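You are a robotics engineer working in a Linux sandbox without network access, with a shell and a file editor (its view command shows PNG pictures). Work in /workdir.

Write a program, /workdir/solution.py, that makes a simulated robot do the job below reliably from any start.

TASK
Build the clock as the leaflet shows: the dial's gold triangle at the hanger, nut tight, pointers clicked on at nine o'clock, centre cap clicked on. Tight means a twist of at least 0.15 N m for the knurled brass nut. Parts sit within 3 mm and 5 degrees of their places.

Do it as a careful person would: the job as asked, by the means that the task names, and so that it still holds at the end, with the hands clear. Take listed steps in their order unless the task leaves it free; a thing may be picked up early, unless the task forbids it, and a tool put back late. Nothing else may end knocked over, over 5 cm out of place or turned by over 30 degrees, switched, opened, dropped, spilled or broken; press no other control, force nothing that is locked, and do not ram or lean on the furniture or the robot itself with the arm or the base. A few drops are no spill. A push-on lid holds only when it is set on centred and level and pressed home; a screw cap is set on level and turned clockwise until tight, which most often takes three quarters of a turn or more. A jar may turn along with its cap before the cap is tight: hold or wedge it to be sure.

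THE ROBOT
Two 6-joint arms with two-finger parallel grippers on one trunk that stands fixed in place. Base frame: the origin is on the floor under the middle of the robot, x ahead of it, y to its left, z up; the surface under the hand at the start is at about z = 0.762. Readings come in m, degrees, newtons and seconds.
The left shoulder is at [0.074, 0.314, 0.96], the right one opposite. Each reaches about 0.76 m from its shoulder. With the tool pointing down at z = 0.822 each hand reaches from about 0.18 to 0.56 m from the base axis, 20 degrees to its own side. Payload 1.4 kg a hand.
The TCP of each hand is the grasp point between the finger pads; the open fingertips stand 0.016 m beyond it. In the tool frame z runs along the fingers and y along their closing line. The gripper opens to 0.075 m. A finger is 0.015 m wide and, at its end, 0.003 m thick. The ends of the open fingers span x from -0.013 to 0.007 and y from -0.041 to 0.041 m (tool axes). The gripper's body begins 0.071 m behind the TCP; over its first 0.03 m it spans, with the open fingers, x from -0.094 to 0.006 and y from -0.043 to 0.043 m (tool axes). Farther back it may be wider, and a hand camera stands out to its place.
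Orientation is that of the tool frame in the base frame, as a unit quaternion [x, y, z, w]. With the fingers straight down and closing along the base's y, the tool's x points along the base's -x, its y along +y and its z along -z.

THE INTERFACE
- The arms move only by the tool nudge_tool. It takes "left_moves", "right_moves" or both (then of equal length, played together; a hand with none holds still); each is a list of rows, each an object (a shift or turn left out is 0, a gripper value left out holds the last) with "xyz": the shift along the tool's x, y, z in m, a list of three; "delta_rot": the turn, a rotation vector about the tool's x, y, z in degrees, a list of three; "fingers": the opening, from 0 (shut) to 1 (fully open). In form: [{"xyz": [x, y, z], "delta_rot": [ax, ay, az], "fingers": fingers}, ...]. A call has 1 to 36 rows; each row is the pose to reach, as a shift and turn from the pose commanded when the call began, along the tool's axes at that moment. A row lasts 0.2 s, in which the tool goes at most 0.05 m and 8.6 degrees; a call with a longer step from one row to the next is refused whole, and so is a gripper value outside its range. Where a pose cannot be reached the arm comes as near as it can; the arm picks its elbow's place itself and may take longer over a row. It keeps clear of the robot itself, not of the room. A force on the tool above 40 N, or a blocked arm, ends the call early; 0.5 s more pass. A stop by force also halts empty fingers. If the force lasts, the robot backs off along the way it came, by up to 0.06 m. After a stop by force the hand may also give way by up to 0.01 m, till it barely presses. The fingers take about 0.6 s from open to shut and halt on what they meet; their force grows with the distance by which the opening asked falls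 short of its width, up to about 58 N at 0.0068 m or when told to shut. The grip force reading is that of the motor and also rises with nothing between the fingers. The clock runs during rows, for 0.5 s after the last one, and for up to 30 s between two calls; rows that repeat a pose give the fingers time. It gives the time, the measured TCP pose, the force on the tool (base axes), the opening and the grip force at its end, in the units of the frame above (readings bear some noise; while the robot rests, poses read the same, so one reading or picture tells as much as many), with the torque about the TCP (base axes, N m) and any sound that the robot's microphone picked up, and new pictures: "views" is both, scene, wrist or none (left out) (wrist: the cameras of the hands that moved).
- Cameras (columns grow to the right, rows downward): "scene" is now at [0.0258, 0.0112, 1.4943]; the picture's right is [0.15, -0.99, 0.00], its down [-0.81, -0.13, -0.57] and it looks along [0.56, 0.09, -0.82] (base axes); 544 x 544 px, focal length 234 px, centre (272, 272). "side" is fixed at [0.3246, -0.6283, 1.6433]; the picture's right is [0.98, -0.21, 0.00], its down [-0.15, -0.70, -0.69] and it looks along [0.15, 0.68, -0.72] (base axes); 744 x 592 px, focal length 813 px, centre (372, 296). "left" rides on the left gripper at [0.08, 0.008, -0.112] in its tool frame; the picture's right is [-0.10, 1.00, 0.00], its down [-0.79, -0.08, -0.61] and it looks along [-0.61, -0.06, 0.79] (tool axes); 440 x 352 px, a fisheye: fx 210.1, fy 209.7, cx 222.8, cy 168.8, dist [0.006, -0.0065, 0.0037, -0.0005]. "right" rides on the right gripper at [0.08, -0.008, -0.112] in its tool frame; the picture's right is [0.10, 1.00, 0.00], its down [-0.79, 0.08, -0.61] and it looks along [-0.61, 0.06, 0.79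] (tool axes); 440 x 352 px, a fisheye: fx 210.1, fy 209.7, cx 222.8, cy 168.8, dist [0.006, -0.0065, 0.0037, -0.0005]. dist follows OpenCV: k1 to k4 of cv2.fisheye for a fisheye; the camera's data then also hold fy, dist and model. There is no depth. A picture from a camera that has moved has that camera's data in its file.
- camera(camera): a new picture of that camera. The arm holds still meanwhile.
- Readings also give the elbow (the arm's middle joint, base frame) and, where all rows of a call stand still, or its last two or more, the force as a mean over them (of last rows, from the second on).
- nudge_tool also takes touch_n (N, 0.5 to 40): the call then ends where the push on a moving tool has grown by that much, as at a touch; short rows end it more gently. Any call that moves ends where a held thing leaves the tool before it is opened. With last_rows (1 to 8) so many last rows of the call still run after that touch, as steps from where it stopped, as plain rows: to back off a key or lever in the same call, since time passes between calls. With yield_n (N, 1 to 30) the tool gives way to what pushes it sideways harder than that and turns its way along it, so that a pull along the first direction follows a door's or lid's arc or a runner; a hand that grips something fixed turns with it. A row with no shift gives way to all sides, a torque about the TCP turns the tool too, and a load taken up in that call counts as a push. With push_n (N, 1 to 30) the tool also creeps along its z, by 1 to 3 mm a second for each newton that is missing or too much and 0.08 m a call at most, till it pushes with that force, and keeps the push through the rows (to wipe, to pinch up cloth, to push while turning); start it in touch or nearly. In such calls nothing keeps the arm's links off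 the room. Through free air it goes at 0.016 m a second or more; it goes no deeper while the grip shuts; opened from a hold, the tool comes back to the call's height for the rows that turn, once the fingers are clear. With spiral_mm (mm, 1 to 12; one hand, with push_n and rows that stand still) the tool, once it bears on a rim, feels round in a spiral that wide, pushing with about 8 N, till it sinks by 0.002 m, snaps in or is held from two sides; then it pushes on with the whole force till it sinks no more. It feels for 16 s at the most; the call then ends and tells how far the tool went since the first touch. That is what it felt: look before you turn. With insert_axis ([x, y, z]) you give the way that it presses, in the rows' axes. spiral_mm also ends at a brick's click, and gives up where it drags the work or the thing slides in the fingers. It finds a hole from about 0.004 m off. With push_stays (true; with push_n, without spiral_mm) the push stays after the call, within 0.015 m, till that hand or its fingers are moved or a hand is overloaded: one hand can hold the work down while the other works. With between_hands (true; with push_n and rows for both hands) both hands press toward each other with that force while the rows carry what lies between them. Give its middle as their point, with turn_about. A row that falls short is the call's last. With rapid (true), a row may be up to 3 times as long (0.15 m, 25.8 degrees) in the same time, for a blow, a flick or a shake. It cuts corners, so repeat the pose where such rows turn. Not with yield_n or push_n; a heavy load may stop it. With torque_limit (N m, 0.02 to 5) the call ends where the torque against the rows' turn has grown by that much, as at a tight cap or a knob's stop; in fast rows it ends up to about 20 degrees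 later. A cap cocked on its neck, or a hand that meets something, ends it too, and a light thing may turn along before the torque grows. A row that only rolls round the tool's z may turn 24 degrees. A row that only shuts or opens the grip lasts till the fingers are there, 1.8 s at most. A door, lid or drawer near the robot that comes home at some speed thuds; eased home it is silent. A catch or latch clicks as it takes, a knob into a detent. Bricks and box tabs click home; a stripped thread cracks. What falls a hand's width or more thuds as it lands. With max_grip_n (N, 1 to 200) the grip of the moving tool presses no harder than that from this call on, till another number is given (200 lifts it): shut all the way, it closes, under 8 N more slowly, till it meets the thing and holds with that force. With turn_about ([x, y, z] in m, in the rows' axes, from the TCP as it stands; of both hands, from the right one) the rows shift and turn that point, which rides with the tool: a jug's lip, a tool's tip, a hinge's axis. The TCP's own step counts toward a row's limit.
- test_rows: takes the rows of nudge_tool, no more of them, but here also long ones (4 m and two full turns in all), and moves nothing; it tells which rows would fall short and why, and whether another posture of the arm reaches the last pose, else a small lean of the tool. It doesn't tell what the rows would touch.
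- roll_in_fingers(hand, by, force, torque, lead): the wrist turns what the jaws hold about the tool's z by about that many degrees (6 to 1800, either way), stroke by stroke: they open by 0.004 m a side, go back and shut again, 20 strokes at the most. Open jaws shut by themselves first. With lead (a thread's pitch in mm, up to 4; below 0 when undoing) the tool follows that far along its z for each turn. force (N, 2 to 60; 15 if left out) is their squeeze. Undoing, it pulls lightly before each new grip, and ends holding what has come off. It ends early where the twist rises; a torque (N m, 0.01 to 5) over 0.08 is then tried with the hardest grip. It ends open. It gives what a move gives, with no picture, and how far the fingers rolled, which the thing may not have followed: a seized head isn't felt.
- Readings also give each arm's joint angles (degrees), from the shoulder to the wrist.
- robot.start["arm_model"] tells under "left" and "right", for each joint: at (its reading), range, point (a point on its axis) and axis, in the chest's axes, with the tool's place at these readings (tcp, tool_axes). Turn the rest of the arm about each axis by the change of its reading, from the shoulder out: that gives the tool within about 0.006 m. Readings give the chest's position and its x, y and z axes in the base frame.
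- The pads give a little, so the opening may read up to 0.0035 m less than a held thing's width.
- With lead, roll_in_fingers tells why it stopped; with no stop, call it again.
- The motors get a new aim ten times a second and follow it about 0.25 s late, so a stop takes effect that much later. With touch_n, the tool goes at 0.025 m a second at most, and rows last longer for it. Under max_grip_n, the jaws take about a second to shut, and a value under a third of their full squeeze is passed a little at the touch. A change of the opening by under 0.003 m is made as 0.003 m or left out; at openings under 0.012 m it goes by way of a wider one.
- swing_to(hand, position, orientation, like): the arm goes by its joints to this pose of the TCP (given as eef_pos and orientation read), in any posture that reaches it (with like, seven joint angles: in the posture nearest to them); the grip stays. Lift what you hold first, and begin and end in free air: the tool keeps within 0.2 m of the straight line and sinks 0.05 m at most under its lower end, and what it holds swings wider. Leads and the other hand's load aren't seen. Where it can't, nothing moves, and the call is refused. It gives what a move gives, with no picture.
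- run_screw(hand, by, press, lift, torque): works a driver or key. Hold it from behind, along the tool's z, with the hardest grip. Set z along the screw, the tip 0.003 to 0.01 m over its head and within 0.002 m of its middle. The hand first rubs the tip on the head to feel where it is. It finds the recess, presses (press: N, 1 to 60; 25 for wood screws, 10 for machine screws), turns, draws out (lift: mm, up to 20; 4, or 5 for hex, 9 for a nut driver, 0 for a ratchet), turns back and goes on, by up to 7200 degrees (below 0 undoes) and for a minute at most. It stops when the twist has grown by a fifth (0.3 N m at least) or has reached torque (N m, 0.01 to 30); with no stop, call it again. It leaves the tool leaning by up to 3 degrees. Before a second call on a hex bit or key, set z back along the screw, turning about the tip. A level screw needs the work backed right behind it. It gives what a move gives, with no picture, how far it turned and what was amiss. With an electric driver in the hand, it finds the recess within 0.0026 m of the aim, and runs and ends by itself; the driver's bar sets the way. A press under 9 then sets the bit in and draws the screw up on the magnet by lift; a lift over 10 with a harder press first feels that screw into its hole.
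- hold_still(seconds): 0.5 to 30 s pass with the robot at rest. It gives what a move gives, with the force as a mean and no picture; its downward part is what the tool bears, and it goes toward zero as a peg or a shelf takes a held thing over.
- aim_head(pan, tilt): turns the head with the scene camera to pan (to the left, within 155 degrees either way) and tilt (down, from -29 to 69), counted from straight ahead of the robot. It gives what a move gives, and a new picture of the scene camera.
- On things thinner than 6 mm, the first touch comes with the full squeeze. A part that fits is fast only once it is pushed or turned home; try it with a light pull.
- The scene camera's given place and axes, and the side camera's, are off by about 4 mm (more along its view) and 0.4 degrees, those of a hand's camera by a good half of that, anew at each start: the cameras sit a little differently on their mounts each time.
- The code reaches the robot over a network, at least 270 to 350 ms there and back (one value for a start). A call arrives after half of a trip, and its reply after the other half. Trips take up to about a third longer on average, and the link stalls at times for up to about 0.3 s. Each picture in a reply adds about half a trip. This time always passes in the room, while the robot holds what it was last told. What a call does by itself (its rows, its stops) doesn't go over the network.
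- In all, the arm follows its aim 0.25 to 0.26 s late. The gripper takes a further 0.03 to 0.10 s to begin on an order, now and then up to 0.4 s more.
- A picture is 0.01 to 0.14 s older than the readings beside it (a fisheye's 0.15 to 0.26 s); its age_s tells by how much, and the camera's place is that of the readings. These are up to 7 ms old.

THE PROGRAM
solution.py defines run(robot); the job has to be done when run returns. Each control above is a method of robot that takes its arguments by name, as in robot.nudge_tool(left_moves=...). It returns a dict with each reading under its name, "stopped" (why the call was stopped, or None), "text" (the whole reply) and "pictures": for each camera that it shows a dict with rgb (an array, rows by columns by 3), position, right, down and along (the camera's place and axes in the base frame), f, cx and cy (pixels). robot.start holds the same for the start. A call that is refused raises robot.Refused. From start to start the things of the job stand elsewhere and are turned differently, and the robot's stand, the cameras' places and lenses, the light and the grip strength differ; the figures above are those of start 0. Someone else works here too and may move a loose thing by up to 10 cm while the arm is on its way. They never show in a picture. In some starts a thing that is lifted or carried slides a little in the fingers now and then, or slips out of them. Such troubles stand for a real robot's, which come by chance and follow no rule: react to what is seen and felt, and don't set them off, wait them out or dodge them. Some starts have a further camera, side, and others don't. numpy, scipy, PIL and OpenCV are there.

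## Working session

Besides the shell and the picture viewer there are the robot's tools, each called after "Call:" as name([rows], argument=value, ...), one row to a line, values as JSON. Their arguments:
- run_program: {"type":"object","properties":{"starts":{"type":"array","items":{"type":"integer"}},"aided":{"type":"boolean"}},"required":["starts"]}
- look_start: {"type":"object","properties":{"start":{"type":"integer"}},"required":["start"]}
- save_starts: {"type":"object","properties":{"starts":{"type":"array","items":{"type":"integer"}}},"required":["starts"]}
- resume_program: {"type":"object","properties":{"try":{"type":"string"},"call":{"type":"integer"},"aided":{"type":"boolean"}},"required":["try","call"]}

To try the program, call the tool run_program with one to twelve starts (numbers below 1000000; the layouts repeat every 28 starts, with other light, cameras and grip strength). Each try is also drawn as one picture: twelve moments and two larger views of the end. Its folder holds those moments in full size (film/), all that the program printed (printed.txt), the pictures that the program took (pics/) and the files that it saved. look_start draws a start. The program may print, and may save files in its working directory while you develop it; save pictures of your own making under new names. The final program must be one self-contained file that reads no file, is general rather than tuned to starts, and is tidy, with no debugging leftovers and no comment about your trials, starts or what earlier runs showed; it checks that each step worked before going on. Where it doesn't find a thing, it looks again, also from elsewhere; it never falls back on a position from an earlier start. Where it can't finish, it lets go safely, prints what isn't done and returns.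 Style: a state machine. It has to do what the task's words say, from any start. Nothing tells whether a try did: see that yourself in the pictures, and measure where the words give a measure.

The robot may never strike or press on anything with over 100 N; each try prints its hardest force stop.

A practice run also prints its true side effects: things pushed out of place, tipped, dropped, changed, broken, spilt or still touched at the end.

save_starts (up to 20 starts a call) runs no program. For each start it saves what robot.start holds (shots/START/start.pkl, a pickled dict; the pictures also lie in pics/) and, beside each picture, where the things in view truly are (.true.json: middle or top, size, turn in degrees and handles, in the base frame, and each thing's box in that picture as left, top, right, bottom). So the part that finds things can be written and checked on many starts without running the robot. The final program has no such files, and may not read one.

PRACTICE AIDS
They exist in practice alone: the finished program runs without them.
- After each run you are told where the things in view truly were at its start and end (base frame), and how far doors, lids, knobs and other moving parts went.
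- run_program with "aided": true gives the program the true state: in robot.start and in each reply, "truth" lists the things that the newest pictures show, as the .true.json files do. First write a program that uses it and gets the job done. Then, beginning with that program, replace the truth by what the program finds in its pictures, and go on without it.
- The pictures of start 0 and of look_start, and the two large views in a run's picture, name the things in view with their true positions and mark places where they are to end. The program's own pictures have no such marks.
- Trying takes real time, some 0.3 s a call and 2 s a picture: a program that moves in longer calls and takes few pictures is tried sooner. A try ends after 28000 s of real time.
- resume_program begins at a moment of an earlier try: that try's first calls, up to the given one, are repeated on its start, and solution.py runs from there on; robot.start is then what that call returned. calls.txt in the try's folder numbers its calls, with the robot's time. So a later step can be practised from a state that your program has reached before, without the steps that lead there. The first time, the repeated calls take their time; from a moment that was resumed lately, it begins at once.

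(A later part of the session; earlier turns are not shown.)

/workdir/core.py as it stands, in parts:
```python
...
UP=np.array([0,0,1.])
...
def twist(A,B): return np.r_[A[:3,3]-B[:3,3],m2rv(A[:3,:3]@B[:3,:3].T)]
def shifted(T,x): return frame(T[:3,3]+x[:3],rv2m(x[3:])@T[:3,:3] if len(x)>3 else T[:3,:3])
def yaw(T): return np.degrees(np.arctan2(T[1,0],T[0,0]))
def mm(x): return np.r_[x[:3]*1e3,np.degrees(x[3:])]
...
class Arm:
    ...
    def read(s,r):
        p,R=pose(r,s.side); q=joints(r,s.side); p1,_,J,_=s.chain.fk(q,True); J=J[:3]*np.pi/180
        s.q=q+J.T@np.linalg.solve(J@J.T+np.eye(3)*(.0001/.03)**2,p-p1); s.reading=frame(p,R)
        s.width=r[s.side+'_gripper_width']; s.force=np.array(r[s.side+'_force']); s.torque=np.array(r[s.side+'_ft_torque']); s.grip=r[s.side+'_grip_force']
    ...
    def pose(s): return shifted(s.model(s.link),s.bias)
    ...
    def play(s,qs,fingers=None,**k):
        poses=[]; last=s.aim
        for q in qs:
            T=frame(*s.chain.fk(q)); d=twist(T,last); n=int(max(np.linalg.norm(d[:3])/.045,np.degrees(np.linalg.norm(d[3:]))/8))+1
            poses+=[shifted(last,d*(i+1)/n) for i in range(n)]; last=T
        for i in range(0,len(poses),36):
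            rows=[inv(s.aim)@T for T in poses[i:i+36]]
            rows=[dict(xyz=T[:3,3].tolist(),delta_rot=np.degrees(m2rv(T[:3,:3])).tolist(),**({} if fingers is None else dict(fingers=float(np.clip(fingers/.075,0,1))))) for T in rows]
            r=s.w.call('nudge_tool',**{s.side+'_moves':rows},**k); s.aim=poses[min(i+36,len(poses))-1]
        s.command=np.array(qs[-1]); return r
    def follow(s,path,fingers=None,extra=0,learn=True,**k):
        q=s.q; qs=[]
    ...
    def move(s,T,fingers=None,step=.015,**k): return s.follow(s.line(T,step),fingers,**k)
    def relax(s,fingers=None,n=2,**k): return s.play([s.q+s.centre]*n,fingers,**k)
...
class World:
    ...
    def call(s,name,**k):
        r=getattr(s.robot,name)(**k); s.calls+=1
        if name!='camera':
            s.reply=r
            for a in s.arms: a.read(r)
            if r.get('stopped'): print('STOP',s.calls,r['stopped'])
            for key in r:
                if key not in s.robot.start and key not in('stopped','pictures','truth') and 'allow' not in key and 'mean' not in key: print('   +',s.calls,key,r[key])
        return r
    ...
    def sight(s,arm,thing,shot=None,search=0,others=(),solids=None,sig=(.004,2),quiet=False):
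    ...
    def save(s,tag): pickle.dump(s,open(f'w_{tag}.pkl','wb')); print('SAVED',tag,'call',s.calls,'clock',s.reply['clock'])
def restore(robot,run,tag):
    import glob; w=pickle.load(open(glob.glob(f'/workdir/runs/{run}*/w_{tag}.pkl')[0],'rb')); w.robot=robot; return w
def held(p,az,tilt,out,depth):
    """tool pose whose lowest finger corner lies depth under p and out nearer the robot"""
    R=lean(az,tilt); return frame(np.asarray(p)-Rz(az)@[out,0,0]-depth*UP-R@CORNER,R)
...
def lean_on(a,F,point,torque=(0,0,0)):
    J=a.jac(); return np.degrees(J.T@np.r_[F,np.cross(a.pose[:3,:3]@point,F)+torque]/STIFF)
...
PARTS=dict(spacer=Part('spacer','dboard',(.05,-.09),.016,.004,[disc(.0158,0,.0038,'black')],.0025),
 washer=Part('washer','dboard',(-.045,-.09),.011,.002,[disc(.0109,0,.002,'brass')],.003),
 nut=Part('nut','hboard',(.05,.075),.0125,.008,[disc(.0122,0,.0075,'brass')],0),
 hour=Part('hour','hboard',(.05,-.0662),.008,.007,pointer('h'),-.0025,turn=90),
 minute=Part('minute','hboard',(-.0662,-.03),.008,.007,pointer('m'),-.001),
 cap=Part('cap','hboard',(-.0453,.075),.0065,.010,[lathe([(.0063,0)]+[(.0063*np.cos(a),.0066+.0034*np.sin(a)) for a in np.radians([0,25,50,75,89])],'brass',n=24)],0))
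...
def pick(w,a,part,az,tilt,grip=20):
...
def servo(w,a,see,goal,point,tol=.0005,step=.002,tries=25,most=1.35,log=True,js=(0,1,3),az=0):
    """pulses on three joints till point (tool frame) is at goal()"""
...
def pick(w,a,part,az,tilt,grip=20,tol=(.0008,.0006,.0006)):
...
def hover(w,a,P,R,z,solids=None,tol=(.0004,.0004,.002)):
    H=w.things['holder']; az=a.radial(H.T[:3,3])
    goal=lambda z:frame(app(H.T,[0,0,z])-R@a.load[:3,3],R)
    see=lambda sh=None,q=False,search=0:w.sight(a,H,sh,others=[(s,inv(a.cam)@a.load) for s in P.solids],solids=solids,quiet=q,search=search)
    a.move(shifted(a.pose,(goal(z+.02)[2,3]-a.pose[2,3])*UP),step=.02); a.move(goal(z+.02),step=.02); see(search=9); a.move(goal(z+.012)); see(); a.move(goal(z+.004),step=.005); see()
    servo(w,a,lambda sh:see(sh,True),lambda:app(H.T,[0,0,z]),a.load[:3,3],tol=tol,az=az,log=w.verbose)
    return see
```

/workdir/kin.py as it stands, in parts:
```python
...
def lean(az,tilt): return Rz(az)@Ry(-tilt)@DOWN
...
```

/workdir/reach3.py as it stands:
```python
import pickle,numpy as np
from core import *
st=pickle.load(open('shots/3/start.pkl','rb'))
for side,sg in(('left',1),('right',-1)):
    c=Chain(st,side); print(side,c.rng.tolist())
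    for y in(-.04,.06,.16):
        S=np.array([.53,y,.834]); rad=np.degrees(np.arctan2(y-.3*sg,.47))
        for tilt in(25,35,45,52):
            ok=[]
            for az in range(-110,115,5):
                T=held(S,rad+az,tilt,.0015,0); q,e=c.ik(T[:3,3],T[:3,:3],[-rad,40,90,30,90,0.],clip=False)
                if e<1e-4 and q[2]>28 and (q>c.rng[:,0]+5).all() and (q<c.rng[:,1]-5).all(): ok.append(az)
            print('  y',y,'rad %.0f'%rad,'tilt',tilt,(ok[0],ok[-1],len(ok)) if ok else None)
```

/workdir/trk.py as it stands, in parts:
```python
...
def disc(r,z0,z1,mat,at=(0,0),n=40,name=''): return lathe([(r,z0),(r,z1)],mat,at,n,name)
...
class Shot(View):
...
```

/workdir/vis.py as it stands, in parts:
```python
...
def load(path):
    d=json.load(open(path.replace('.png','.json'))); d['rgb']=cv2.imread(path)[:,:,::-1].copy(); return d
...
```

Call:
resume_program(try="022_start3", call=84, aided=true)

```text
start 3: the program ran to its end; ended at 321 s after 88 calls; force stops 0; side effects: none; picture: runs/023_start3/film.png
truly, at the start (base frame, m): black rubber spacer middle [0.559, 0.249, 0.759], turned -98.0 degrees; poured clock dial middle [0.537, 0.383, 0.797], turned -28.0 degrees; brass washer middle [0.465, 0.262, 0.758], turned -98.0 degrees; knurled brass nut middle [0.588, -0.121, 0.761], turned -87.0 degrees; short hour pointer middle [0.595, -0.244, 0.76], turned -87.0 degrees; long minute pointer middle [0.506, -0.231, 0.76], turned -87.0 degrees; brass centre cap middle [0.494, -0.127, 0.762], turned -87.0 degrees; gold bottle lid middle [0.293, -0.601, 0.778], turned to 0.0 degrees (shut 0.0, open 150.0); gold bottle cap middle [0.293, -0.611, 0.778], turned 2.0 degrees; berry bottle lid middle [0.193, -0.605, 0.778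], turned to 0.0 degrees (shut 0.0, open 150.0); berry bottle cap middle [0.194, -0.615, 0.778], turned 6.0 degrees; copper jar cap middle [0.14, -0.614, 0.787], turned 2.0 degrees; gold paint bottle middle [0.295, -0.655, 0.778], turned 2.0 degrees; berry paint bottle middle [0.199, -0.658, 0.778], turned 6.0 degrees; violet bottle lid middle [0.089, -0.605, 0.778], turned to 0.0 degrees (shut 0.0, open 150.0); violet bottle cap middle [0.09, -0.615, 0.778], turned 4.0 degrees
truly, at the end (base frame, m): black rubber spacer middle [0.559, 0.249, 0.759], turned -98.0 degrees; poured clock dial middle [0.537, 0.383, 0.797], turned -28.0 degrees; brass washer middle [0.465, 0.262, 0.758], turned -98.0 degrees; knurled brass nut middle [0.53, 0.06, 0.837], turned 105.0 degrees; short hour pointer middle [0.595, -0.244, 0.76], turned -87.0 degrees; long minute pointer middle [0.505, -0.231, 0.76], turned -87.0 degrees; brass centre cap middle [0.493, -0.127, 0.762], turned -87.0 degrees; clock movement middle [0.565, 0.06, 0.831], turned -91.0 degrees; movement holder middle [0.53, 0.06, 0.775], turned -90.0 degrees; clock leaflet middle [0.809, 0.025, 0.873], turned -102.0 degrees; hands board middle [0.542, -0.199, 0.751], turned -87.0 degrees; dial board middle [0.522, 0.345, 0.771], turned -98.0 degrees
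truly, parts that move: gold bottle lid turns from 0 (shut) to 150 (open) degrees: 0 at the start, 0 to 0 on the way, 0 at the end; berry bottle lid turns from 0 (shut) to 150 (open) degrees: 0 at the start, 0 to 0 on the way, 0 at the end; violet bottle lid turns from 0 (shut) to 150 (open) degrees: 0 at the start, 0 to 0 on the way, 0 at the end
 0.03] 0.0236   nut 75.0 0 [0.834, 0.842]
  servoed 118 4 [ 0.2 -0.6  0.4] [111 361 146 104 298 139]
shut 119 [ 0.1 -1.5 16.8] az 80.0 F [ 0.5 -0.1  0. ] T [0.0, 0.04, -0.03] 0.0239   nut 76.0 0 [0.834, 0.842]
turn 120 [-0.8 -1.4 16.2] az 60.3 F [3.4 1.7 0.4] T [-0.02, -0.02, 0.09] 0.0239   nut 55.0 0 [0.833, 0.842]
turn 121 [-0.6 -0.5 15.9] az 39.3 F [3.  3.  0.9] T [-0.07, -0.02, 0.03] 0.0239   nut 34.0 0 [0.833, 0.842]
turn 122 [-1.  -0.4 16. ] az 17.3 F [-2.1 -2.4  0.3] T [0.0, -0.02, 0.09] 0.0239   nut 12.0 0 [0.833, 0.842]
turn 123 [-1.1  0.  15.9] az -3.7 F [-3.3 -2.6  1.4] T [-0.03, -0.01, 0.07] 0.0239   nut -9.0 0 [0.833, 0.841]
  servoed 131 4 [ 0.8  0.4 -0.7] [104 358 144 106 297 139]
shut 132 [-0.4 -2.7 16.3] az 80.2 F [-0.8 -0.8 -1.5] T [0.02, -0.04, 0.02] 0.0242   nut -9.0 0 [0.833, 0.841]
turn 133 [-1.1 -2.1 16.4] az 60.5 F [3.7 1.8 0.4] T [-0.05, -0.01, 0.07] 0.0242   nut -29.0 0 [0.833, 0.841]
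turn 134 [-1.4 -1.2 16.1] az 38.9 F [3.3 3.  0.3] T [-0.05, -0.06, 0.07] 0.0242   nut -50.0 0 [0.833, 0.841]
turn 135 [-2.  -0.6 16.1] az 17.1 F [-2.5 -2.3  0. ] T [0.0, -0.05, 0.04] 0.0242   nut -71.0 0 [0.833, 0.841]
turn 136 [-2. -0. 16.] az -3.4 F [-3.  -2.6  1.1] T [-0.03, 0.01, 0.05] 0.0242   nut -91.0 0 [0.833, 0.841]
  servoed 148 8 [ 0.7 -0.7  0.5] [109 358 216 106 301  90]
shut 149 [-1.5 -1.2 15.1] az 80.4 F [-1.3 -0.2 -0.8] T [0.02, -0.02, 0.02] 0.0239   nut -91.0 0 [0.833, 0.841]
turn 150 [-1.5 -2.8 14.9] az 59.5 F [2.6 1.5 1.5] T [-0.03, -0.03, 0.06] 0.0236   nut -106.0 0 [0.833, 0.841]
turn 151 [-2.3 -1.9 14.8] az 39.1 F [1.8 1.9 2.2] T [-0.04, -0.01, 0.08] 0.0236   nut -126.0 0 [0.833, 0.841]
turn 152 [-3.1 -1.1 14.9] az 17.8 F [-2.5 -1.8  1.5] T [0.02, 0.05, 0.08] 0.0236   nut -147.0 0 [0.833, 0.841]
turn 153 [-3.2  0.1 15. ] az -3.1 F [-3.  -2.8  1.4] T [0.09, 0.04, 0.04] 0.0236   nut -168.0 0 [0.833, 0.841]
  servoed 164 7 [-0.4  0.3 -0.5] [102 366 166 106 290 216]
shut 165 [ 0.4 -1.7 15.9] az 80.4 F [-0.6 -1.2  0.2] T [0.02, 0.02, 0.02] 0.0239   nut -169.0 0 [0.833, 0.841]
turn 166 [-0.3 -1.  15.8] az 60.7 F [2.9 2.5 1.5] T [-0.03, 0.0, 0.04] 0.0239   nut 171.0 0 [0.833, 0.841]
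turn 167 [-0.4 -0.4 15.6] az 39.1 F [2.3 2.8 1.4] T [-0.04, 0.02, 0.06] 0.0239   nut 149.0 0 [0.833, 0.841]
turn 168 [-0.6 -0.3 15.7] az 17.7 F [-2.1 -2.3  1.3] T [0.03, 0.02, 0.1] 0.0239   nut 128.0 0 [0.833, 0.841]
turn 169 [-0.8 -0.  15.6] az -3.7 F [-2.2 -3.2  1.1] T [-0.02, 0.0, 0.06] 0.0236   nut 106.0 0 [0.833, 0.841]
SAVED tight call 171 clock 320.4
```

```bash
cd /workdir; grep -v servoed runs/023_start3/printed.txt | head -36
```

```text
every row is in reach
open 86 [-0.6 -0.5 18.3] az -4.0 F [-0.9 -1.5 -0.8] T [0.01, 0.0, 0.05] 0.036   nut -125.0 0 [0.834, 0.842]
shut 95 [-1.8  0.  17.7] az 78.3 F [-0.7  0.2  0. ] T [0.0, -0.01, 0.01] 0.0242   nut -124.0 0 [0.834, 0.842]
turn 96 [-1.  -1.6 17.7] az 58.6 F [3.2 2.  1.8] T [0.01, 0.01, 0.06] 0.0239   nut -143.0 0 [0.834, 0.842]
turn 97 [-0.8 -0.6 16.8] az 36.8 F [2.  3.4 2.4] T [-0.09, 0.03, 0.08] 0.0236   nut -159.0 0 [0.834, 0.842]
turn 98 [-1.2 -0.3 16.9] az 15.7 F [-2.9 -1.9  1.5] T [-0.03, 0.0, 0.07] 0.0236   nut -180.0 0 [0.834, 0.842]
turn 99 [-1.1  0.1 16.7] az -4.8 F [-3.9 -3.2  0.7] T [0.02, -0.05, 0.03] 0.0236   nut 160.0 0 [0.834, 0.842]
shut 106 [ 0.8 -2.5 16.8] az 79.0 F [-0.8 -1.6  0.2] T [-0.02, -0.02, 0.03] 0.0239   nut 160.0 0 [0.834, 0.842]
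turn 107 [-0.1 -0.7 17.1] az 59.9 F [2.9 1.5 1.5] T [-0.03, -0.04, 0.07] 0.0239   nut 139.0 0 [0.834, 0.842]
turn 108 [ 0.1 -0.3 16.9] az 37.5 F [3.1 2.3 0.7] T [-0.08, 0.02, 0.08] 0.0236   nut 118.0 1 [0.834, 0.842]
turn 109 [-0.5 -0.3 17.1] az 16.3 F [-1.9 -2.1  1.5] T [-0.02, -0.01, 0.1] 0.0236   nut 97.0 1 [0.834, 0.842]
turn 110 [-0.8 -0.  17. ] az -4.5 F [-2.8 -2.5  1.6] T [0.03, 0.04, 0.03] 0.0236   nut 75.0 0 [0.834, 0.842]
shut 119 [ 0.1 -1.5 16.8] az 80.0 F [ 0.5 -0.1  0. ] T [0.0, 0.04, -0.03] 0.0239   nut 76.0 0 [0.834, 0.842]
turn 120 [-0.8 -1.4 16.2] az 60.3 F [3.4 1.7 0.4] T [-0.02, -0.02, 0.09] 0.0239   nut 55.0 0 [0.833, 0.842]
turn 121 [-0.6 -0.5 15.9] az 39.3 F [3.  3.  0.9] T [-0.07, -0.02, 0.03] 0.0239   nut 34.0 0 [0.833, 0.842]
turn 122 [-1.  -0.4 16. ] az 17.3 F [-2.1 -2.4  0.3] T [0.0, -0.02, 0.09] 0.0239   nut 12.0 0 [0.833, 0.842]
turn 123 [-1.1  0.  15.9] az -3.7 F [-3.3 -2.6  1.4] T [-0.03, -0.01, 0.07] 0.0239   nut -9.0 0 [0.833, 0.841]
shut 132 [-0.4 -2.7 16.3] az 80.2 F [-0.8 -0.8 -1.5] T [0.02, -0.04, 0.02] 0.0242   nut -9.0 0 [0.833, 0.841]
turn 133 [-1.1 -2.1 16.4] az 60.5 F [3.7 1.8 0.4] T [-0.05, -0.01, 0.07] 0.0242   nut -29.0 0 [0.833, 0.841]
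turn 134 [-1.4 -1.2 16.1] az 38.9 F [3.3 3.  0.3] T [-0.05, -0.06, 0.07] 0.0242   nut -50.0 0 [0.833, 0.841]
turn 135 [-2.  -0.6 16.1] az 17.1 F [-2.5 -2.3  0. ] T [0.0, -0.05, 0.04] 0.0242   nut -71.0 0 [0.833, 0.841]
turn 136 [-2. -0. 16.] az -3.4 F [-3.  -2.6  1.1] T [-0.03, 0.01, 0.05] 0.0242   nut -91.0 0 [0.833, 0.841]
shut 149 [-1.5 -1.2 15.1] az 80.4 F [-1.3 -0.2 -0.8] T [0.02, -0.02, 0.02] 0.0239   nut -91.0 0 [0.833, 0.841]
turn 150 [-1.5 -2.8 14.9] az 59.5 F [2.6 1.5 1.5] T [-0.03, -0.03, 0.06] 0.0236   nut -106.0 0 [0.833, 0.841]
turn 151 [-2.3 -1.9 14.8] az 39.1 F [1.8 1.9 2.2] T [-0.04, -0.01, 0.08] 0.0236   nut -126.0 0 [0.833, 0.841]
turn 152 [-3.1 -1.1 14.9] az 17.8 F [-2.5 -1.8  1.5] T [0.02, 0.05, 0.08] 0.0236   nut -147.0 0 [0.833, 0.841]
turn 153 [-3.2  0.1 15. ] az -3.1 F [-3.  -2.8  1.4] T [0.09, 0.04, 0.04] 0.0236   nut -168.0 0 [0.833, 0.841]
shut 165 [ 0.4 -1.7 15.9] az 80.4 F [-0.6 -1.2  0.2] T [0.02, 0.02, 0.02] 0.0239   nut -169.0 0 [0.833, 0.841]
turn 166 [-0.3 -1.  15.8] az 60.7 F [2.9 2.5 1.5] T [-0.03, 0.0, 0.04] 0.0239   nut 171.0 0 [0.833, 0.841]
turn 167 [-0.4 -0.4 15.6] az 39.1 F [2.3 2.8 1.4] T [-0.04, 0.02, 0.06] 0.0239   nut 149.0 0 [0.833, 0.841]
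turn 168 [-0.6 -0.3 15.7] az 17.7 F [-2.1 -2.3  1.3] T [0.03, 0.02, 0.1] 0.0239   nut 128.0 0 [0.833, 0.841]
turn 169 [-0.8 -0.  15.6] az -3.7 F [-2.2 -3.2  1.1] T [-0.02, 0.0, 0.06] 0.0236   nut 106.0 0 [0.833, 0.841]
SAVED tight call 171 clock 320.4
```

```bash
cd /workdir
cat > solution.py <<'E'
import sys; sys.path.insert(0,'/workdir')
from core import *
def run(robot):
    w=restore(robot,'017','over'); L,R=w.arms; w.verbose=False; a=R
    H=w.things['holder']; B=w.things['hboard']
    for name,depth,seat,key,ks in(('hour',-.002,.022,'hour',(3,4)),('minute',-.0015,.029,'minute',(5,6)),('cap',-.0015,.036,'centre cap',(2,))):
        P=PARTS[name]; P.depth=depth; P.out=.001
        def tr(tag): 
            print(tag,w.calls,(inv(H.T)@a.pose@a.load)[:3,3]*1e3,'F',a.force,a.width,end='')
            for t in w.reply['truth']:
                if key in t['name']: print('   T',t['centre'],t['yaw'],t['tilt'],t['foot_top_z'],end='')
            print()
        a.move(shifted(a.pose,.03*UP)); a.move(held((B.T@P.home)[:3,3]+.13*UP,35,35,0,0),step=.03); a.move(held((B.T@P.home)[:3,3]+.06*UP,35,35,0,0),step=.02); w.sight(a,B,search=9)
        pick(w,a,P,35+yaw(B.T)/2,35,grip=40); w.save(name)
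        B.solids=[s if k not in ks else box(0,.001,0,.001,-.005,-.004,'wood') for k,s in enumerate(B.solids)]
        see=hover(w,a,P,lean(35-yaw(B.T)/2,35),.044); pt=a.load[:3,3]; tr('hover'); w.save(name+'_hover')
        for z in np.arange(.040,seat-.001,-.004):
            e=servo(w,a,lambda sh:see(sh,True),lambda:app(H.T,[0,0,z]),pt,tol=(.0005,.0004,.001),az=39,tries=12,log=False); tr('down')
            if e[2]<-.002: break
        w.save(name+'_low'); q=a.link
        for F in(5,10,15,20,25,30):
            r=a.play([q+lean_on(a,[0,0,-F],pt)]*4,views='wrist'); see(Shot(r['pictures'][a.side]),True); tr('press %d'%F)
        a.play([q]*3); a.relax(); a.relax(.03,n=3,views='wrist'); tr('open'); a.move(shifted(a.pose,.04*UP),views='wrist'); tr('up'); w.save(name+'_on')
E
```

```text
(no output)
```

Call:
resume_program(try="017_start3", call=22, aided=true)

```text
start 3: the program crashed; ended at 212 s after 94 calls; force stops 0; side effects: ck movement tipped; picture: runs/024_start3/film.png
truly, at the start (base frame, m): black rubber spacer middle [0.559, 0.249, 0.759], turned -98.0 degrees; poured clock dial middle [0.537, 0.383, 0.797], turned -28.0 degrees; brass washer middle [0.465, 0.262, 0.758], turned -98.0 degrees; knurled brass nut middle [0.588, -0.121, 0.761], turned -87.0 degrees; short hour pointer middle [0.595, -0.244, 0.76], turned -87.0 degrees; long minute pointer middle [0.506, -0.231, 0.76], turned -87.0 degrees; brass centre cap middle [0.494, -0.127, 0.762], turned -87.0 degrees; gold bottle lid middle [0.293, -0.601, 0.778], turned to 0.0 degrees (shut 0.0, open 150.0); gold bottle cap middle [0.293, -0.611, 0.778], turned 2.0 degrees; berry bottle lid middle [0.193, -0.605, 0.778], turned to 0.0 degrees (shut 0.0, open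 150.0); berry bottle cap middle [0.194, -0.615, 0.778], turned 6.0 degrees; copper jar cap middle [0.14, -0.614, 0.787], turned 2.0 degrees; gold paint bottle middle [0.295, -0.655, 0.778], turned 2.0 degrees; berry paint bottle middle [0.199, -0.658, 0.778], turned 6.0 degrees; violet bottle lid middle [0.089, -0.605, 0.778], turned to 0.0 degrees (shut 0.0, open 150.0); violet bottle cap middle [0.09, -0.615, 0.778], turned 4.0 degrees
truly, at the end (base frame, m): black rubber spacer middle [0.559, 0.249, 0.759], turned -98.0 degrees; poured clock dial middle [0.537, 0.383, 0.797], turned -28.0 degrees; brass washer middle [0.465, 0.262, 0.758], turned -98.0 degrees; knurled brass nut middle [0.588, -0.121, 0.761], turned -87.0 degrees; short hour pointer middle [0.715, 0.388, 0.765], turned -67.0 degrees; long minute pointer middle [0.506, -0.231, 0.76], turned -87.0 degrees; brass centre cap middle [0.494, -0.127, 0.762], turned -87.0 degrees; hands board middle [0.543, -0.199, 0.751], turned -87.0 degrees; movement holder middle [0.53, 0.06, 0.775], turned -90.0 degrees; clock leaflet middle [0.809, 0.025, 0.873], turned -102.0 degrees; dial board middle [0.522, 0.345, 0.771], turned -98.0 degrees; clean stir stick middle [0.604, -0.461, 0.839], turned 171.0 degrees; stick pot middle [0.6, -0.485, 0.804], turned 0.0 degrees; clean stir stick middle [0.577, -0.493, 0.839], turned -69.0 degrees; clean stir stick middle [0.619, -0.501, 0.839], turned 48.0 degrees; pouring medium bottle middle [0.75, -0.485, 0.852], turned 0.0 degrees
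truly, parts that move: gold bottle lid turns from 0 (shut) to 150 (open) degrees: 0 at the start, 0 to 0 on the way, 0 at the end; berry bottle lid turns from 0 (shut) to 150 (open) degrees: 0 at the start, 0 to 0 on the way, 0 at the end; violet bottle lid turns from 0 (shut) to 150 (open) degrees: 0 at the start, 0 to 0 on the way, 0 at the end; medium pump slides from 0 (shut) to 18 (open) mm: -0 at the start, -0 to -0 on the way, -0 at the end
20 99 [-0.5 -0.7 21.7] F [-0.5 -1.4  4.5] 0.0149   T [0.531, 0.078, 0.843] -94.0 2 [0.839, 0.847]
   + 100 stops so far 1
press 25 100 [-0.4 -0.5 21.7] F [-2.  -1.5  3.7] 0.0149   T [0.531, 0.078, 0.843] -94.0 1 [0.839, 0.846]
   + 101 stops so far 1
press 30 101 [-0.3 -0.5 21.7] F [-3.4 -3.4  8.5] 0.0149   T [0.531, 0.078, 0.843] -94.0 1 [0.839, 0.846]
   + 102 stops so far 1
   + 103 stops so far 1
   + 104 heard thud, thud
   + 104 stops so far 1
open 104 [  9.2   0.2 378.7] F [1.9 1.2 0.2] 0.0298   T [0.715, 0.388, 0.765] -67.0 123 [0.741, 0.789]
   + 105 stops so far 1
up 105 [-71.8 -64.2 514.5] F [-0.8 -0.2 -1.8] 0.0298   T [0.715, 0.388, 0.765] -67.0 123 [0.741, 0.789]
SAVED hour_on call 105 clock 183.5
   + 106 stops so far 1
   + 107 stops so far 1
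   + 108 stops so far 1
  sight 109 r hboard 0.99 0.16 n174 jump [-2.6  0.3 -1.5  0.2 -0.1  0.4]
   + 110 stops so far 1
  sight 111 r hboard 0.99 0.19 n160 jump [-0.9  4.1  0.3  0.  -0.   0.2]
   + 112 stops so far 1
  sight 113 r hboard 0.92 0.25 n320 jump [ 0.5 -2.6  1.4 -0.1  0.2 -0.3]
   + 114 stops so far 1
  sight 115 r hboard 0.98 0.30 n315 jump [-1.5  2.2 -1.8 -0.1  0.3  0.3]
   + 116 stops so far 1
Traceback (most recent call last):
  File "solution.py", line 14, in run
    pick(w,a,P,35+yaw(B.T)/2,35,grip=40); w.save(name)
    ~~~~^^^^^^^^^^^^^^^^^^^^^^^^^^^^^^^^
  File "/workdir/core.py", line 246, in pick
    servo(w,a,lambda sh:w.sight(a,B,sh,quiet=True),lambda:app(goal(0),CORNER),CORNER,tol=tol,az=az,log=w.verbose)
    ~~~~~^^^^^^^^^^^^^^^^^^^^^^^^^^^^^^^^^^^^^^^^^^^^^^^^^^^^^^^^^^^^^^^^^^^^^^^^^^^^^^^^^^^^^^^^^^^^^^^^^^^^^^^^
  File "/workdir/core.py", line 234, in servo
    see(Shot(r['pictures'][a.side])); e1=goal()-app(a.pose,point); got=np.zeros(6); got[js]=np.linalg.solve(J,e-e1); e=e1; at=at+got
    ~~~^^^^^^^^^^^^^^^^^^^^^^^^^^^^^
  File "/workdir/core.py", line 246, in <lambda>
    servo(w,a,lambda sh:w.sight(a,B,sh,quiet=True),lambda:app(goal(0),CORNER),CORNER,tol=tol,az=az,log=w.verbose)
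                        ~~~~~~~^^^^^^^^^^^^^^^^^^^
  File "/workdir/core.py", line 117, in sight
    if info['share']<.5: raise Fail(f'{thing.name} not seen {info["share"]}')
                         ^^^^^^^^^^^^^^^^^^^^^^^^^^^^^^^^^^^^^^^^^^^^^^^^^^^^
core.Fail: hboard not seen 0
```

```bash
cd /workdir; grep -v "mean force" runs/024_start3/printed.txt | head -90 | cut -c1-220
```

```text
  sight 26 r hboard 1.00 0.22 n334 jump [ 1.   3.6  0.5 -0.4  0.   0. ]
  sight 28 r hboard 0.99 0.22 n345 jump [-0.1 -1.1  0.3  0.   0.1 -0.1]
  sight 30 r hboard 1.00 0.27 n365 jump [ 0.6  0.   0.3 -0.1 -0.   0. ]
  sight 32 r hboard 0.98 0.27 n366 jump [-0.  -0.6 -0.   0.   0.1 -0.1]
  servoed 43 11 [ 0.3 -0.6  0.5] [108 400 185 100 246 180]
closed 0.0149 34.4 [-0.3  0.2 -0.4]
  sight 45 r hboard 0.91 0.31 n366 jump [ 0.  -0.5 -0.  -0.1  0.  -0.2]
load [-0.2  1.3  1.6]
  inhand hour 1.00 0.30 n48 [ 0.3 -0.1  0.6 -1.8  0.1 -7.2] sd [0.2 0.1 0.1]
lifted 0.0149 34.8 [-1.5  0.  -1.3]
  inhand hour 0.98 0.23 n47 [ 0.5 -0.1  0.7 -1.1 -0.  -7.4] sd [0.2 0.1 0.1]
   T short hour pointer [ 595. -243.  786.] yaw -93.0 tilt 2 {'foot_top_z': [0.782, 0.79]}
SAVED hour call 47 clock 81.6
  sight 50 r holder 0.96 0.22 n251 jump [21.4  0.2 -1.7  0.   0.3  1.1]
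  sight 52 r holder 0.96 0.22 n259 jump [ 0.4  0.1 -1.5  0.2  0.1  0.2]
  sight 54 r holder 0.95 0.22 n262 jump [ 0.3 -0.9  1.4 -0.2 -0.1  0.1]
  servoed 59 5 [ 0.2 -0.1 -2. ] [108 400 216  92 267 164]
hover 59 [-0.2 -0.  46. ] F [1.  1.5 0.4] 0.0149   T [0.531, 0.078, 0.867] -95.0 3 [0.863, 0.871]
SAVED hour_hover call 59 clock 103.0
  servoed 66 7 [ 0.2 -0.3  0.5] [108 400 197  92 303 161]
down 66 [-0.3  0.1 39.5] F [2.  0.3 0.4] 0.0149   T [0.531, 0.078, 0.861] -95.0 3 [0.857, 0.865]
  servoed 71 5 [-0.2 -0.2 -0.6] [108 410 172  92 302 173]
down 71 [ 0.   0.3 36.6] F [ 0.5 -0.9 -0.2] 0.0149   T [0.532, 0.078, 0.858] -94.0 3 [0.854, 0.862]
  servoed 83 11 [-0.  -0.4 -0.4] [128 410 214  92 320 156]
down 83 [-0.2  0.3 32.4] F [0.2 0.3 0.4] 0.0149   T [0.531, 0.079, 0.853] -94.0 2 [0.85, 0.857]
  servoed 92 9 [-0.5  0.2 -0.8] [115 410 190  96 324 206]
down 92 [ 0.5  0.2 28.8] F [ 0.2  0.1 -0.3] 0.0149   T [0.532, 0.078, 0.85] -94.0 2 [0.846, 0.854]
  servoed 95 3 [-0.1  0.3  0.8] [115 410 184  96 319 206]
down 95 [ 0.3 -0.2 23.2] F [-2.8 -1.9 -0.4] 0.0149   T [0.532, 0.078, 0.845] -94.0 2 [0.841, 0.849]
SAVED hour_low call 95 clock 163.2
press 5 96 [-0.7 -0.8 22.9] F [1.7 1.8 5.2] 0.0149   T [0.531, 0.077, 0.844] -94.0 2 [0.84, 0.848]
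press 10 97 [-0.7 -0.9 22.8] F [ 1.8  1.4 10.2] 0.0149   T [0.531, 0.077, 0.844] -94.0 2 [0.84, 0.847]
   + 98 heard snap
press 15 98 [-0.6 -0.6 21.7] F [ 1.5  1.3 15.6] 0.0149   T [0.531, 0.078, 0.843] -94.0 2 [0.839, 0.847]
STOP 99 stopped in row 4 (right hand): the arm was blocked; the commanded pose is now the measured one
   + 99 stops so far 1
   + 99 stopped in row 4 (right hand) the arm was blocked; the commanded pose is now the measured one
press 20 99 [-0.5 -0.7 21.7] F [-0.5 -1.4  4.5] 0.0149   T [0.531, 0.078, 0.843] -94.0 2 [0.839, 0.847]
   + 100 stops so far 1
press 25 100 [-0.4 -0.5 21.7] F [-2.  -1.5  3.7] 0.0149   T [0.531, 0.078, 0.843] -94.0 1 [0.839, 0.846]
   + 101 stops so far 1
press 30 101 [-0.3 -0.5 21.7] F [-3.4 -3.4  8.5] 0.0149   T [0.531, 0.078, 0.843] -94.0 1 [0.839, 0.846]
   + 102 stops so far 1
   + 103 stops so far 1
   + 104 heard thud, thud
   + 104 stops so far 1
open 104 [  9.2   0.2 378.7] F [1.9 1.2 0.2] 0.0298   T [0.715, 0.388, 0.765] -67.0 123 [0.741, 0.789]
   + 105 stops so far 1
up 105 [-71.8 -64.2 514.5] F [-0.8 -0.2 -1.8] 0.0298   T [0.715, 0.388, 0.765] -67.0 123 [0.741, 0.789]
SAVED hour_on call 105 clock 183.5
   + 106 stops so far 1
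   + 107 stops so far 1
   + 108 stops so far 1
  sight 109 r hboard 0.99 0.16 n174 jump [-2.6  0.3 -1.5  0.2 -0.1  0.4]
   + 110 stops so far 1
  sight 111 r hboard 0.99 0.19 n160 jump [-0.9  4.1  0.3  0.  -0.   0.2]
   + 112 stops so far 1
  sight 113 r hboard 0.92 0.25 n320 jump [ 0.5 -2.6  1.4 -0.1  0.2 -0.3]
   + 114 stops so far 1
  sight 115 r hboard 0.98 0.30 n315 jump [-1.5  2.2 -1.8 -0.1  0.3  0.3]
   + 116 stops so far 1
Traceback (most recent call last):
  File "solution.py", line 14, in run
    pick(w,a,P,35+yaw(B.T)/2,35,grip=40); w.save(name)
    ~~~~^^^^^^^^^^^^^^^^^^^^^^^^^^^^^^^^
  File "/workdir/core.py", line 246, in pick
    servo(w,a,lambda sh:w.sight(a,B,sh,quiet=True),lambda:app(goal(0),CORNER),CORNER,tol=tol,az=az,log=w.verbose)
    ~~~~~^^^^^^^^^^^^^^^^^^^^^^^^^^^^^^^^^^^^^^^^^^^^^^^^^^^^^^^^^^^^^^^^^^^^^^^^^^^^^^^^^^^^^^^^^^^^^^^^^^^^^^^^
  File "/workdir/core.py", line 234, in servo
    see(Shot(r['pictures'][a.side])); e1=goal()-app(a.pose,point); got=np.zeros(6); got[js]=np.linalg.solve(J,e-e1); e=e1; at=at+got
    ~~~^^^^^^^^^^^^^^^^^^^^^^^^^^^^^
  File "/workdir/core.py", line 246, in <lambda>
    servo(w,a,lambda sh:w.sight(a,B,sh,quiet=True),lambda:app(goal(0),CORNER),CORNER,tol=tol,az=az,log=w.verbose)
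                        ~~~~~~~^^^^^^^^^^^^^^^^^^^
  File "/workdir/core.py", line 117, in sight
    if info['share']<.5: raise Fail(f'{thing.name} not seen {info["share"]}')
                         ^^^^^^^^^^^^^^^^^^^^^^^^^^^^^^^^^^^^^^^^^^^^^^^^^^^^
core.Fail: hboard not seen 0
```

```bash
cd /workdir
python3 - <<'E'
s=open('core.py').read()
s=s.replace("s.aim=poses[min(i+36,len(poses))-1]\n","s.aim=poses[min(i+36,len(poses))-1]\n            if r['stopped']: s.aim=s.reading.copy(); s.command=s.q.copy(); return r\n")
s=s.replace("and 'mean' not in key:","and 'mean' not in key and 'so far' not in key:")
open('core.py','w').write(s)
E
cat > solution.py <<'E'
import sys; sys.path.insert(0,'/workdir')
from core import *
def run(robot):
    w=restore(robot,'024','hour_low'); L,R=w.arms; w.verbose=False; a=R
    H=w.things['holder']; P=PARTS['hour']; pt=a.load[:3,3]
    see=lambda sh=None,q=False:w.sight(a,H,sh,others=[(s,inv(a.cam)@a.load) for s in P.solids],quiet=q)
    def tr(tag,r):
        see(Shot(r['pictures']['right']),True) 
        print(tag,w.calls,r['clock'],(inv(H.T)@a.pose@a.load)[:3,3]*1e3,'F',a.force,'c-q',mm(twist(a.aim,a.reading)),'tool',mm(twist(a.pose,P0)),end='')
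        for t in w.reply['truth']:
            if 'hour' in t['name']: print('   T',t['yaw'],t['tilt'],t['foot_top_z'],end='')
        print()
    P0=a.pose; q=a.link
    for F in(8,14,17,19,21,24,27):
        r=a.play([q+lean_on(a,[0,0,-F],pt)]*2,views='wrist'); tr('press %d'%F,r)
        if r['stopped']: break
    r=a.play([q]*3,views='wrist'); tr('back',r)
    for F,n in((10,10),(28,25),(28,25)):
        r=w.call('nudge_tool',right_moves=[{}]*n,push_n=F,insert_axis=(a.pose[:3,:3].T@-UP).tolist(),views='wrist'); tr('push',r); print(r['text'][:0])
    r=w.call('nudge_tool',right_moves=[{}]*3,views='wrist'); tr('still',r)
    r=w.call('nudge_tool',right_moves=[dict(fingers=.4)]*3,views='wrist'); tr('open',r)
E
```

```text
(no output)
```

Call:
resume_program(try="024_start3", call=95, aided=true)

```text
start 3: the program ran to its end; ended at 192 s after 11 calls; force stops 0; side effects: ck hour is still touched; ck hour does not stay where it was left; picture: runs/025_start3/film.png
truly, at the start (base frame, m): black rubber spacer middle [0.559, 0.249, 0.759], turned -98.0 degrees; poured clock dial middle [0.537, 0.383, 0.797], turned -28.0 degrees; brass washer middle [0.465, 0.262, 0.758], turned -98.0 degrees; knurled brass nut middle [0.588, -0.121, 0.761], turned -87.0 degrees; short hour pointer middle [0.595, -0.244, 0.76], turned -87.0 degrees; long minute pointer middle [0.506, -0.231, 0.76], turned -87.0 degrees; brass centre cap middle [0.494, -0.127, 0.762], turned -87.0 degrees; gold bottle lid middle [0.293, -0.601, 0.778], turned to 0.0 degrees (shut 0.0, open 150.0); gold bottle cap middle [0.293, -0.611, 0.778], turned 2.0 degrees; berry bottle lid middle [0.193, -0.605, 0.778], turned to 0.0 degrees (shut 0.0, open 150.0); berry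 bottle cap middle [0.194, -0.615, 0.778], turned 6.0 degrees; copper jar cap middle [0.14, -0.614, 0.787], turned 2.0 degrees; gold paint bottle middle [0.295, -0.655, 0.778], turned 2.0 degrees; berry paint bottle middle [0.199, -0.658, 0.778], turned 6.0 degrees; violet bottle lid middle [0.089, -0.605, 0.778], turned to 0.0 degrees (shut 0.0, open 150.0); violet bottle cap middle [0.09, -0.615, 0.778], turned 4.0 degrees
truly, at the end (base frame, m): black rubber spacer middle [0.559, 0.249, 0.759], turned -98.0 degrees; poured clock dial middle [0.537, 0.383, 0.797], turned -28.0 degrees; brass washer middle [0.465, 0.262, 0.758], turned -98.0 degrees; knurled brass nut middle [0.588, -0.121, 0.761], turned -87.0 degrees; short hour pointer middle [0.533, 0.079, 0.842], turned -96.0 degrees; long minute pointer middle [0.506, -0.231, 0.76], turned -87.0 degrees; brass centre cap middle [0.494, -0.127, 0.762], turned -87.0 degrees; clock movement middle [0.566, 0.061, 0.831], turned -90.0 degrees; movement holder middle [0.53, 0.06, 0.775], turned -90.0 degrees; clock leaflet middle [0.809, 0.025, 0.873], turned -102.0 degrees; hands board middle [0.543, -0.199, 0.751], turned -87.0 degrees; dial board middle [0.522, 0.345, 0.771], turned -98.0 degrees
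truly, parts that move: gold bottle lid turns from 0 (shut) to 150 (open) degrees: 0 at the start, 0 to 0 on the way, 0 at the end; berry bottle lid turns from 0 (shut) to 150 (open) degrees: 0 at the start, 0 to 0 on the way, 0 at the end; violet bottle lid turns from 0 (shut) to 150 (open) degrees: 0 at the start, 0 to 0 on the way, 0 at the end; medium pump slides from 0 (shut) to 18 (open) mm: -0 at the start, -0 to -0 on the way, -0 at the end
press 8 96 164.8 [-0.7 -0.8 22.8] F [ 1.5  1.7 10.4] c-q [-25.2 -21.3 -47.5  -6.    7.2  -0.1] tool [-1.  -0.6 -0.4 -0.1  0.1 -0.1]   T -94.0 2 [0.84, 0.848]
press 14 97 166.3 [-0.4 -0.6 22.6] F [ 0.1  0.2 14.6] c-q [-44.9 -38.1 -77.8 -10.2  12.4  -0.2] tool [-0.9 -0.3 -0.7 -0.  -0.1 -0.1]   T -94.0 2 [0.84, 0.847]
   + 98 heard snap
press 17 98 167.8 [-0.5 -0.7 21.7] F [ 0.4  1.4 15.5] c-q [-55.6 -47.3 -91.2 -12.4  15.1  -0.1] tool [-1.  -0.4 -1.6  0.1 -0.1  0. ]   T -94.0 2 [0.839, 0.847]
press 19 99 169.3 [-0.5 -0.6 21.7] F [ 0.6  2.9 17.2] c-q [-62.5 -52.4 -98.  -13.7  16.6  -0.2] tool [-1.2 -0.3 -1.6  0.  -0.1 -0.1]   T -94.0 2 [0.839, 0.847]
STOP 100 stopped in row 2 (right hand): the arm was blocked; the commanded pose is now the measured one
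   + 100 stopped in row 2 (right hand) the arm was blocked; the commanded pose is now the measured one
press 21 100 171.3 [-0.5 -0.6 21.7] F [-1.   0.3  4.5] c-q [0. 0. 0. 0. 0. 0.] tool [-1.1 -0.3 -1.6  0.1 -0.1 -0. ]   T -94.0 2 [0.839, 0.847]
back 101 173.0 [-0.2 -0.5 21.6] F [-1.9 -0.7 -0.3] c-q [ 1.4 -0.9  2.2 -0.2 -0.  -0.3] tool [-0.8 -0.2 -1.6  0.1 -0.1  0. ]   T -94.0 2 [0.839, 0.847]
push 102 176.1 [ 0.4  0.1 21.4] F [-4.  -2.8 10.2] c-q [ 0.4 -2.3  4.8 -0.2 -0.  -0.3] tool [-0.2  0.4 -1.9  0.2 -0.2  0.1]   T -94.0 1 [0.839, 0.846]

push 103 182.1 [ 1.   0.6 21. ] F [-14.7 -11.1  28. ] c-q [ 0.1 -3.6 11.1 -0.4  0.2 -0.3] tool [ 0.3  0.7 -2.4  0.5 -0.5  0. ]   T -94.0 1 [0.838, 0.846]

push 104 188.2 [ 1.   0.7 20.9] F [-15.7 -12.7  28.3] c-q [-0.  -3.7 11.  -0.4  0.2 -0.3] tool [ 0.3  0.7 -2.4  0.5 -0.5  0. ]   T -94.0 1 [0.838, 0.846]

still 105 189.9 [ 1.   0.7 20.9] F [-15.  -11.9  27.8] c-q [-0.  -3.7 11.  -0.4  0.2 -0.3] tool [ 0.3  0.7 -2.4  0.5 -0.5  0.1]   T -94.0 1 [0.838, 0.846]
open 106 191.8 [ 3.   3.8 17.8] F [-13.1 -11.4  25.9] c-q [-1.7 -6.5 13.7 -1.   0.5 -0.5] tool [ 2.3  3.5 -5.6  1.2 -0.6  0.3]   T -96.0 4 [0.837, 0.847]
```

```bash
cd /workdir; head -14 runs/025_start3/printed.txt | cut -c1-220
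```

```text
press 8 96 164.8 [-0.7 -0.8 22.8] F [ 1.5  1.7 10.4] c-q [-25.2 -21.3 -47.5  -6.    7.2  -0.1] tool [-1.  -0.6 -0.4 -0.1  0.1 -0.1]   T -94.0 2 [0.84, 0.848]
press 14 97 166.3 [-0.4 -0.6 22.6] F [ 0.1  0.2 14.6] c-q [-44.9 -38.1 -77.8 -10.2  12.4  -0.2] tool [-0.9 -0.3 -0.7 -0.  -0.1 -0.1]   T -94.0 2 [0.84, 0.847]
   + 98 heard snap
press 17 98 167.8 [-0.5 -0.7 21.7] F [ 0.4  1.4 15.5] c-q [-55.6 -47.3 -91.2 -12.4  15.1  -0.1] tool [-1.  -0.4 -1.6  0.1 -0.1  0. ]   T -94.0 2 [0.839, 0.847]
press 19 99 169.3 [-0.5 -0.6 21.7] F [ 0.6  2.9 17.2] c-q [-62.5 -52.4 -98.  -13.7  16.6  -0.2] tool [-1.2 -0.3 -1.6  0.  -0.1 -0.1]   T -94.0 2 [0.839, 0.847]
STOP 100 stopped in row 2 (right hand): the arm was blocked; the commanded pose is now the measured one
   + 100 stopped in row 2 (right hand) the arm was blocked; the commanded pose is now the measured one
press 21 100 171.3 [-0.5 -0.6 21.7] F [-1.   0.3  4.5] c-q [0. 0. 0. 0. 0. 0.] tool [-1.1 -0.3 -1.6  0.1 -0.1 -0. ]   T -94.0 2 [0.839, 0.847]
back 101 173.0 [-0.2 -0.5 21.6] F [-1.9 -0.7 -0.3] c-q [ 1.4 -0.9  2.2 -0.2 -0.  -0.3] tool [-0.8 -0.2 -1.6  0.1 -0.1  0. ]   T -94.0 2 [0.839, 0.847]
push 102 176.1 [ 0.4  0.1 21.4] F [-4.  -2.8 10.2] c-q [ 0.4 -2.3  4.8 -0.2 -0.  -0.3] tool [-0.2  0.4 -1.9  0.2 -0.2  0.1]   T -94.0 1 [0.839, 0.846]

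push 103 182.1 [ 1.   0.6 21. ] F [-14.7 -11.1  28. ] c-q [ 0.1 -3.6 11.1 -0.4  0.2 -0.3] tool [ 0.3  0.7 -2.4  0.5 -0.5  0. ]   T -94.0 1 [0.838, 0.846]

push 104 188.2 [ 1.   0.7 20.9] F [-15.7 -12.7  28.3] c-q [-0.  -3.7 11.  -0.4  0.2 -0.3] tool [ 0.3  0.7 -2.4  0.5 -0.5  0. ]   T -94.0 1 [0.838, 0.846]
```

```bash
cd /workdir
cat > solution.py <<'E'
import sys; sys.path.insert(0,'/workdir')
from core import *
def run(robot):
    w=restore(robot,'024','hour_low'); L,R=w.arms; w.verbose=False; a=R
    H=w.things['holder']; B=w.things['hboard']
    for name,depth,seat,key,ks in(('hour',-.002,.022,'hour',(3,4)),('minute',-.002,.029,'minute',(5,6)),('cap',-.0015,.036,'centre cap',(2,))):
        P=PARTS[name]; P.depth=depth; P.out=.001
        def tr(tag): 
            print(tag,w.calls,(inv(H.T)@a.pose@a.load)[:3,3]*1e3,'F',a.force,a.width,end='')
            for t in w.reply['truth']:
                if key in t['name']: print('   T',t['centre'],t['yaw'],t['tilt'],t['foot_top_z'],end='')
            print()
        see=lambda sh=None,q=False:w.sight(a,H,sh,others=[(s,inv(a.cam)@a.load) for s in P.solids],quiet=q); pt=a.load[:3,3]
        if name!='hour':
            a.move(held((B.T@P.home)[:3,3]+.13*UP,25,35,0,0),step=.03); a.move(held((B.T@P.home)[:3,3]+.06*UP,25,35,0,0),step=.02); w.sight(a,B,search=9)
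            pick(w,a,P,28,35,grip=40); w.save(name)
            B.solids=[s if k not in ks else box(0,.001,0,.001,-.005,-.004,'wood') for k,s in enumerate(B.solids)]
            see=hover(w,a,P,lean(28-yaw(B.T),35),.044); pt=a.load[:3,3]; tr('hover'); w.save(name+'_hover')
            for z in np.arange(.041,seat-.002,-.003):
                e=servo(w,a,lambda sh:see(sh,True),lambda:app(H.T,[0,0,z]),pt,tol=(.0004,.0004,.001),az=39,tries=12,log=False); tr('down')
                if e[2]<-.0015: break
            w.save(name+'_low')
        q=a.link
        for F in(4,8,11,14,17):
            r=a.play([q+lean_on(a,[0,0,-F],pt)]*2,views='wrist'); see(Shot(r['pictures'][a.side]),True); tr('press %d'%F)
            if 'heard' in r or r['stopped']: break
        a.play([q]*3); a.relax(); a.relax(.035,n=3,views='wrist'); tr('open'); a.move(shifted(a.pose,.05*UP),views='wrist'); tr('up'); w.save(name+'_on')
        if name=='hour': H.solids=H.solids+[disc(.008,.021,.0275,'black')]
        if name=='minute': H.solids=H.solids+[disc(.008,.028,.0345,'black')]
E
```

```text
(no output)
```

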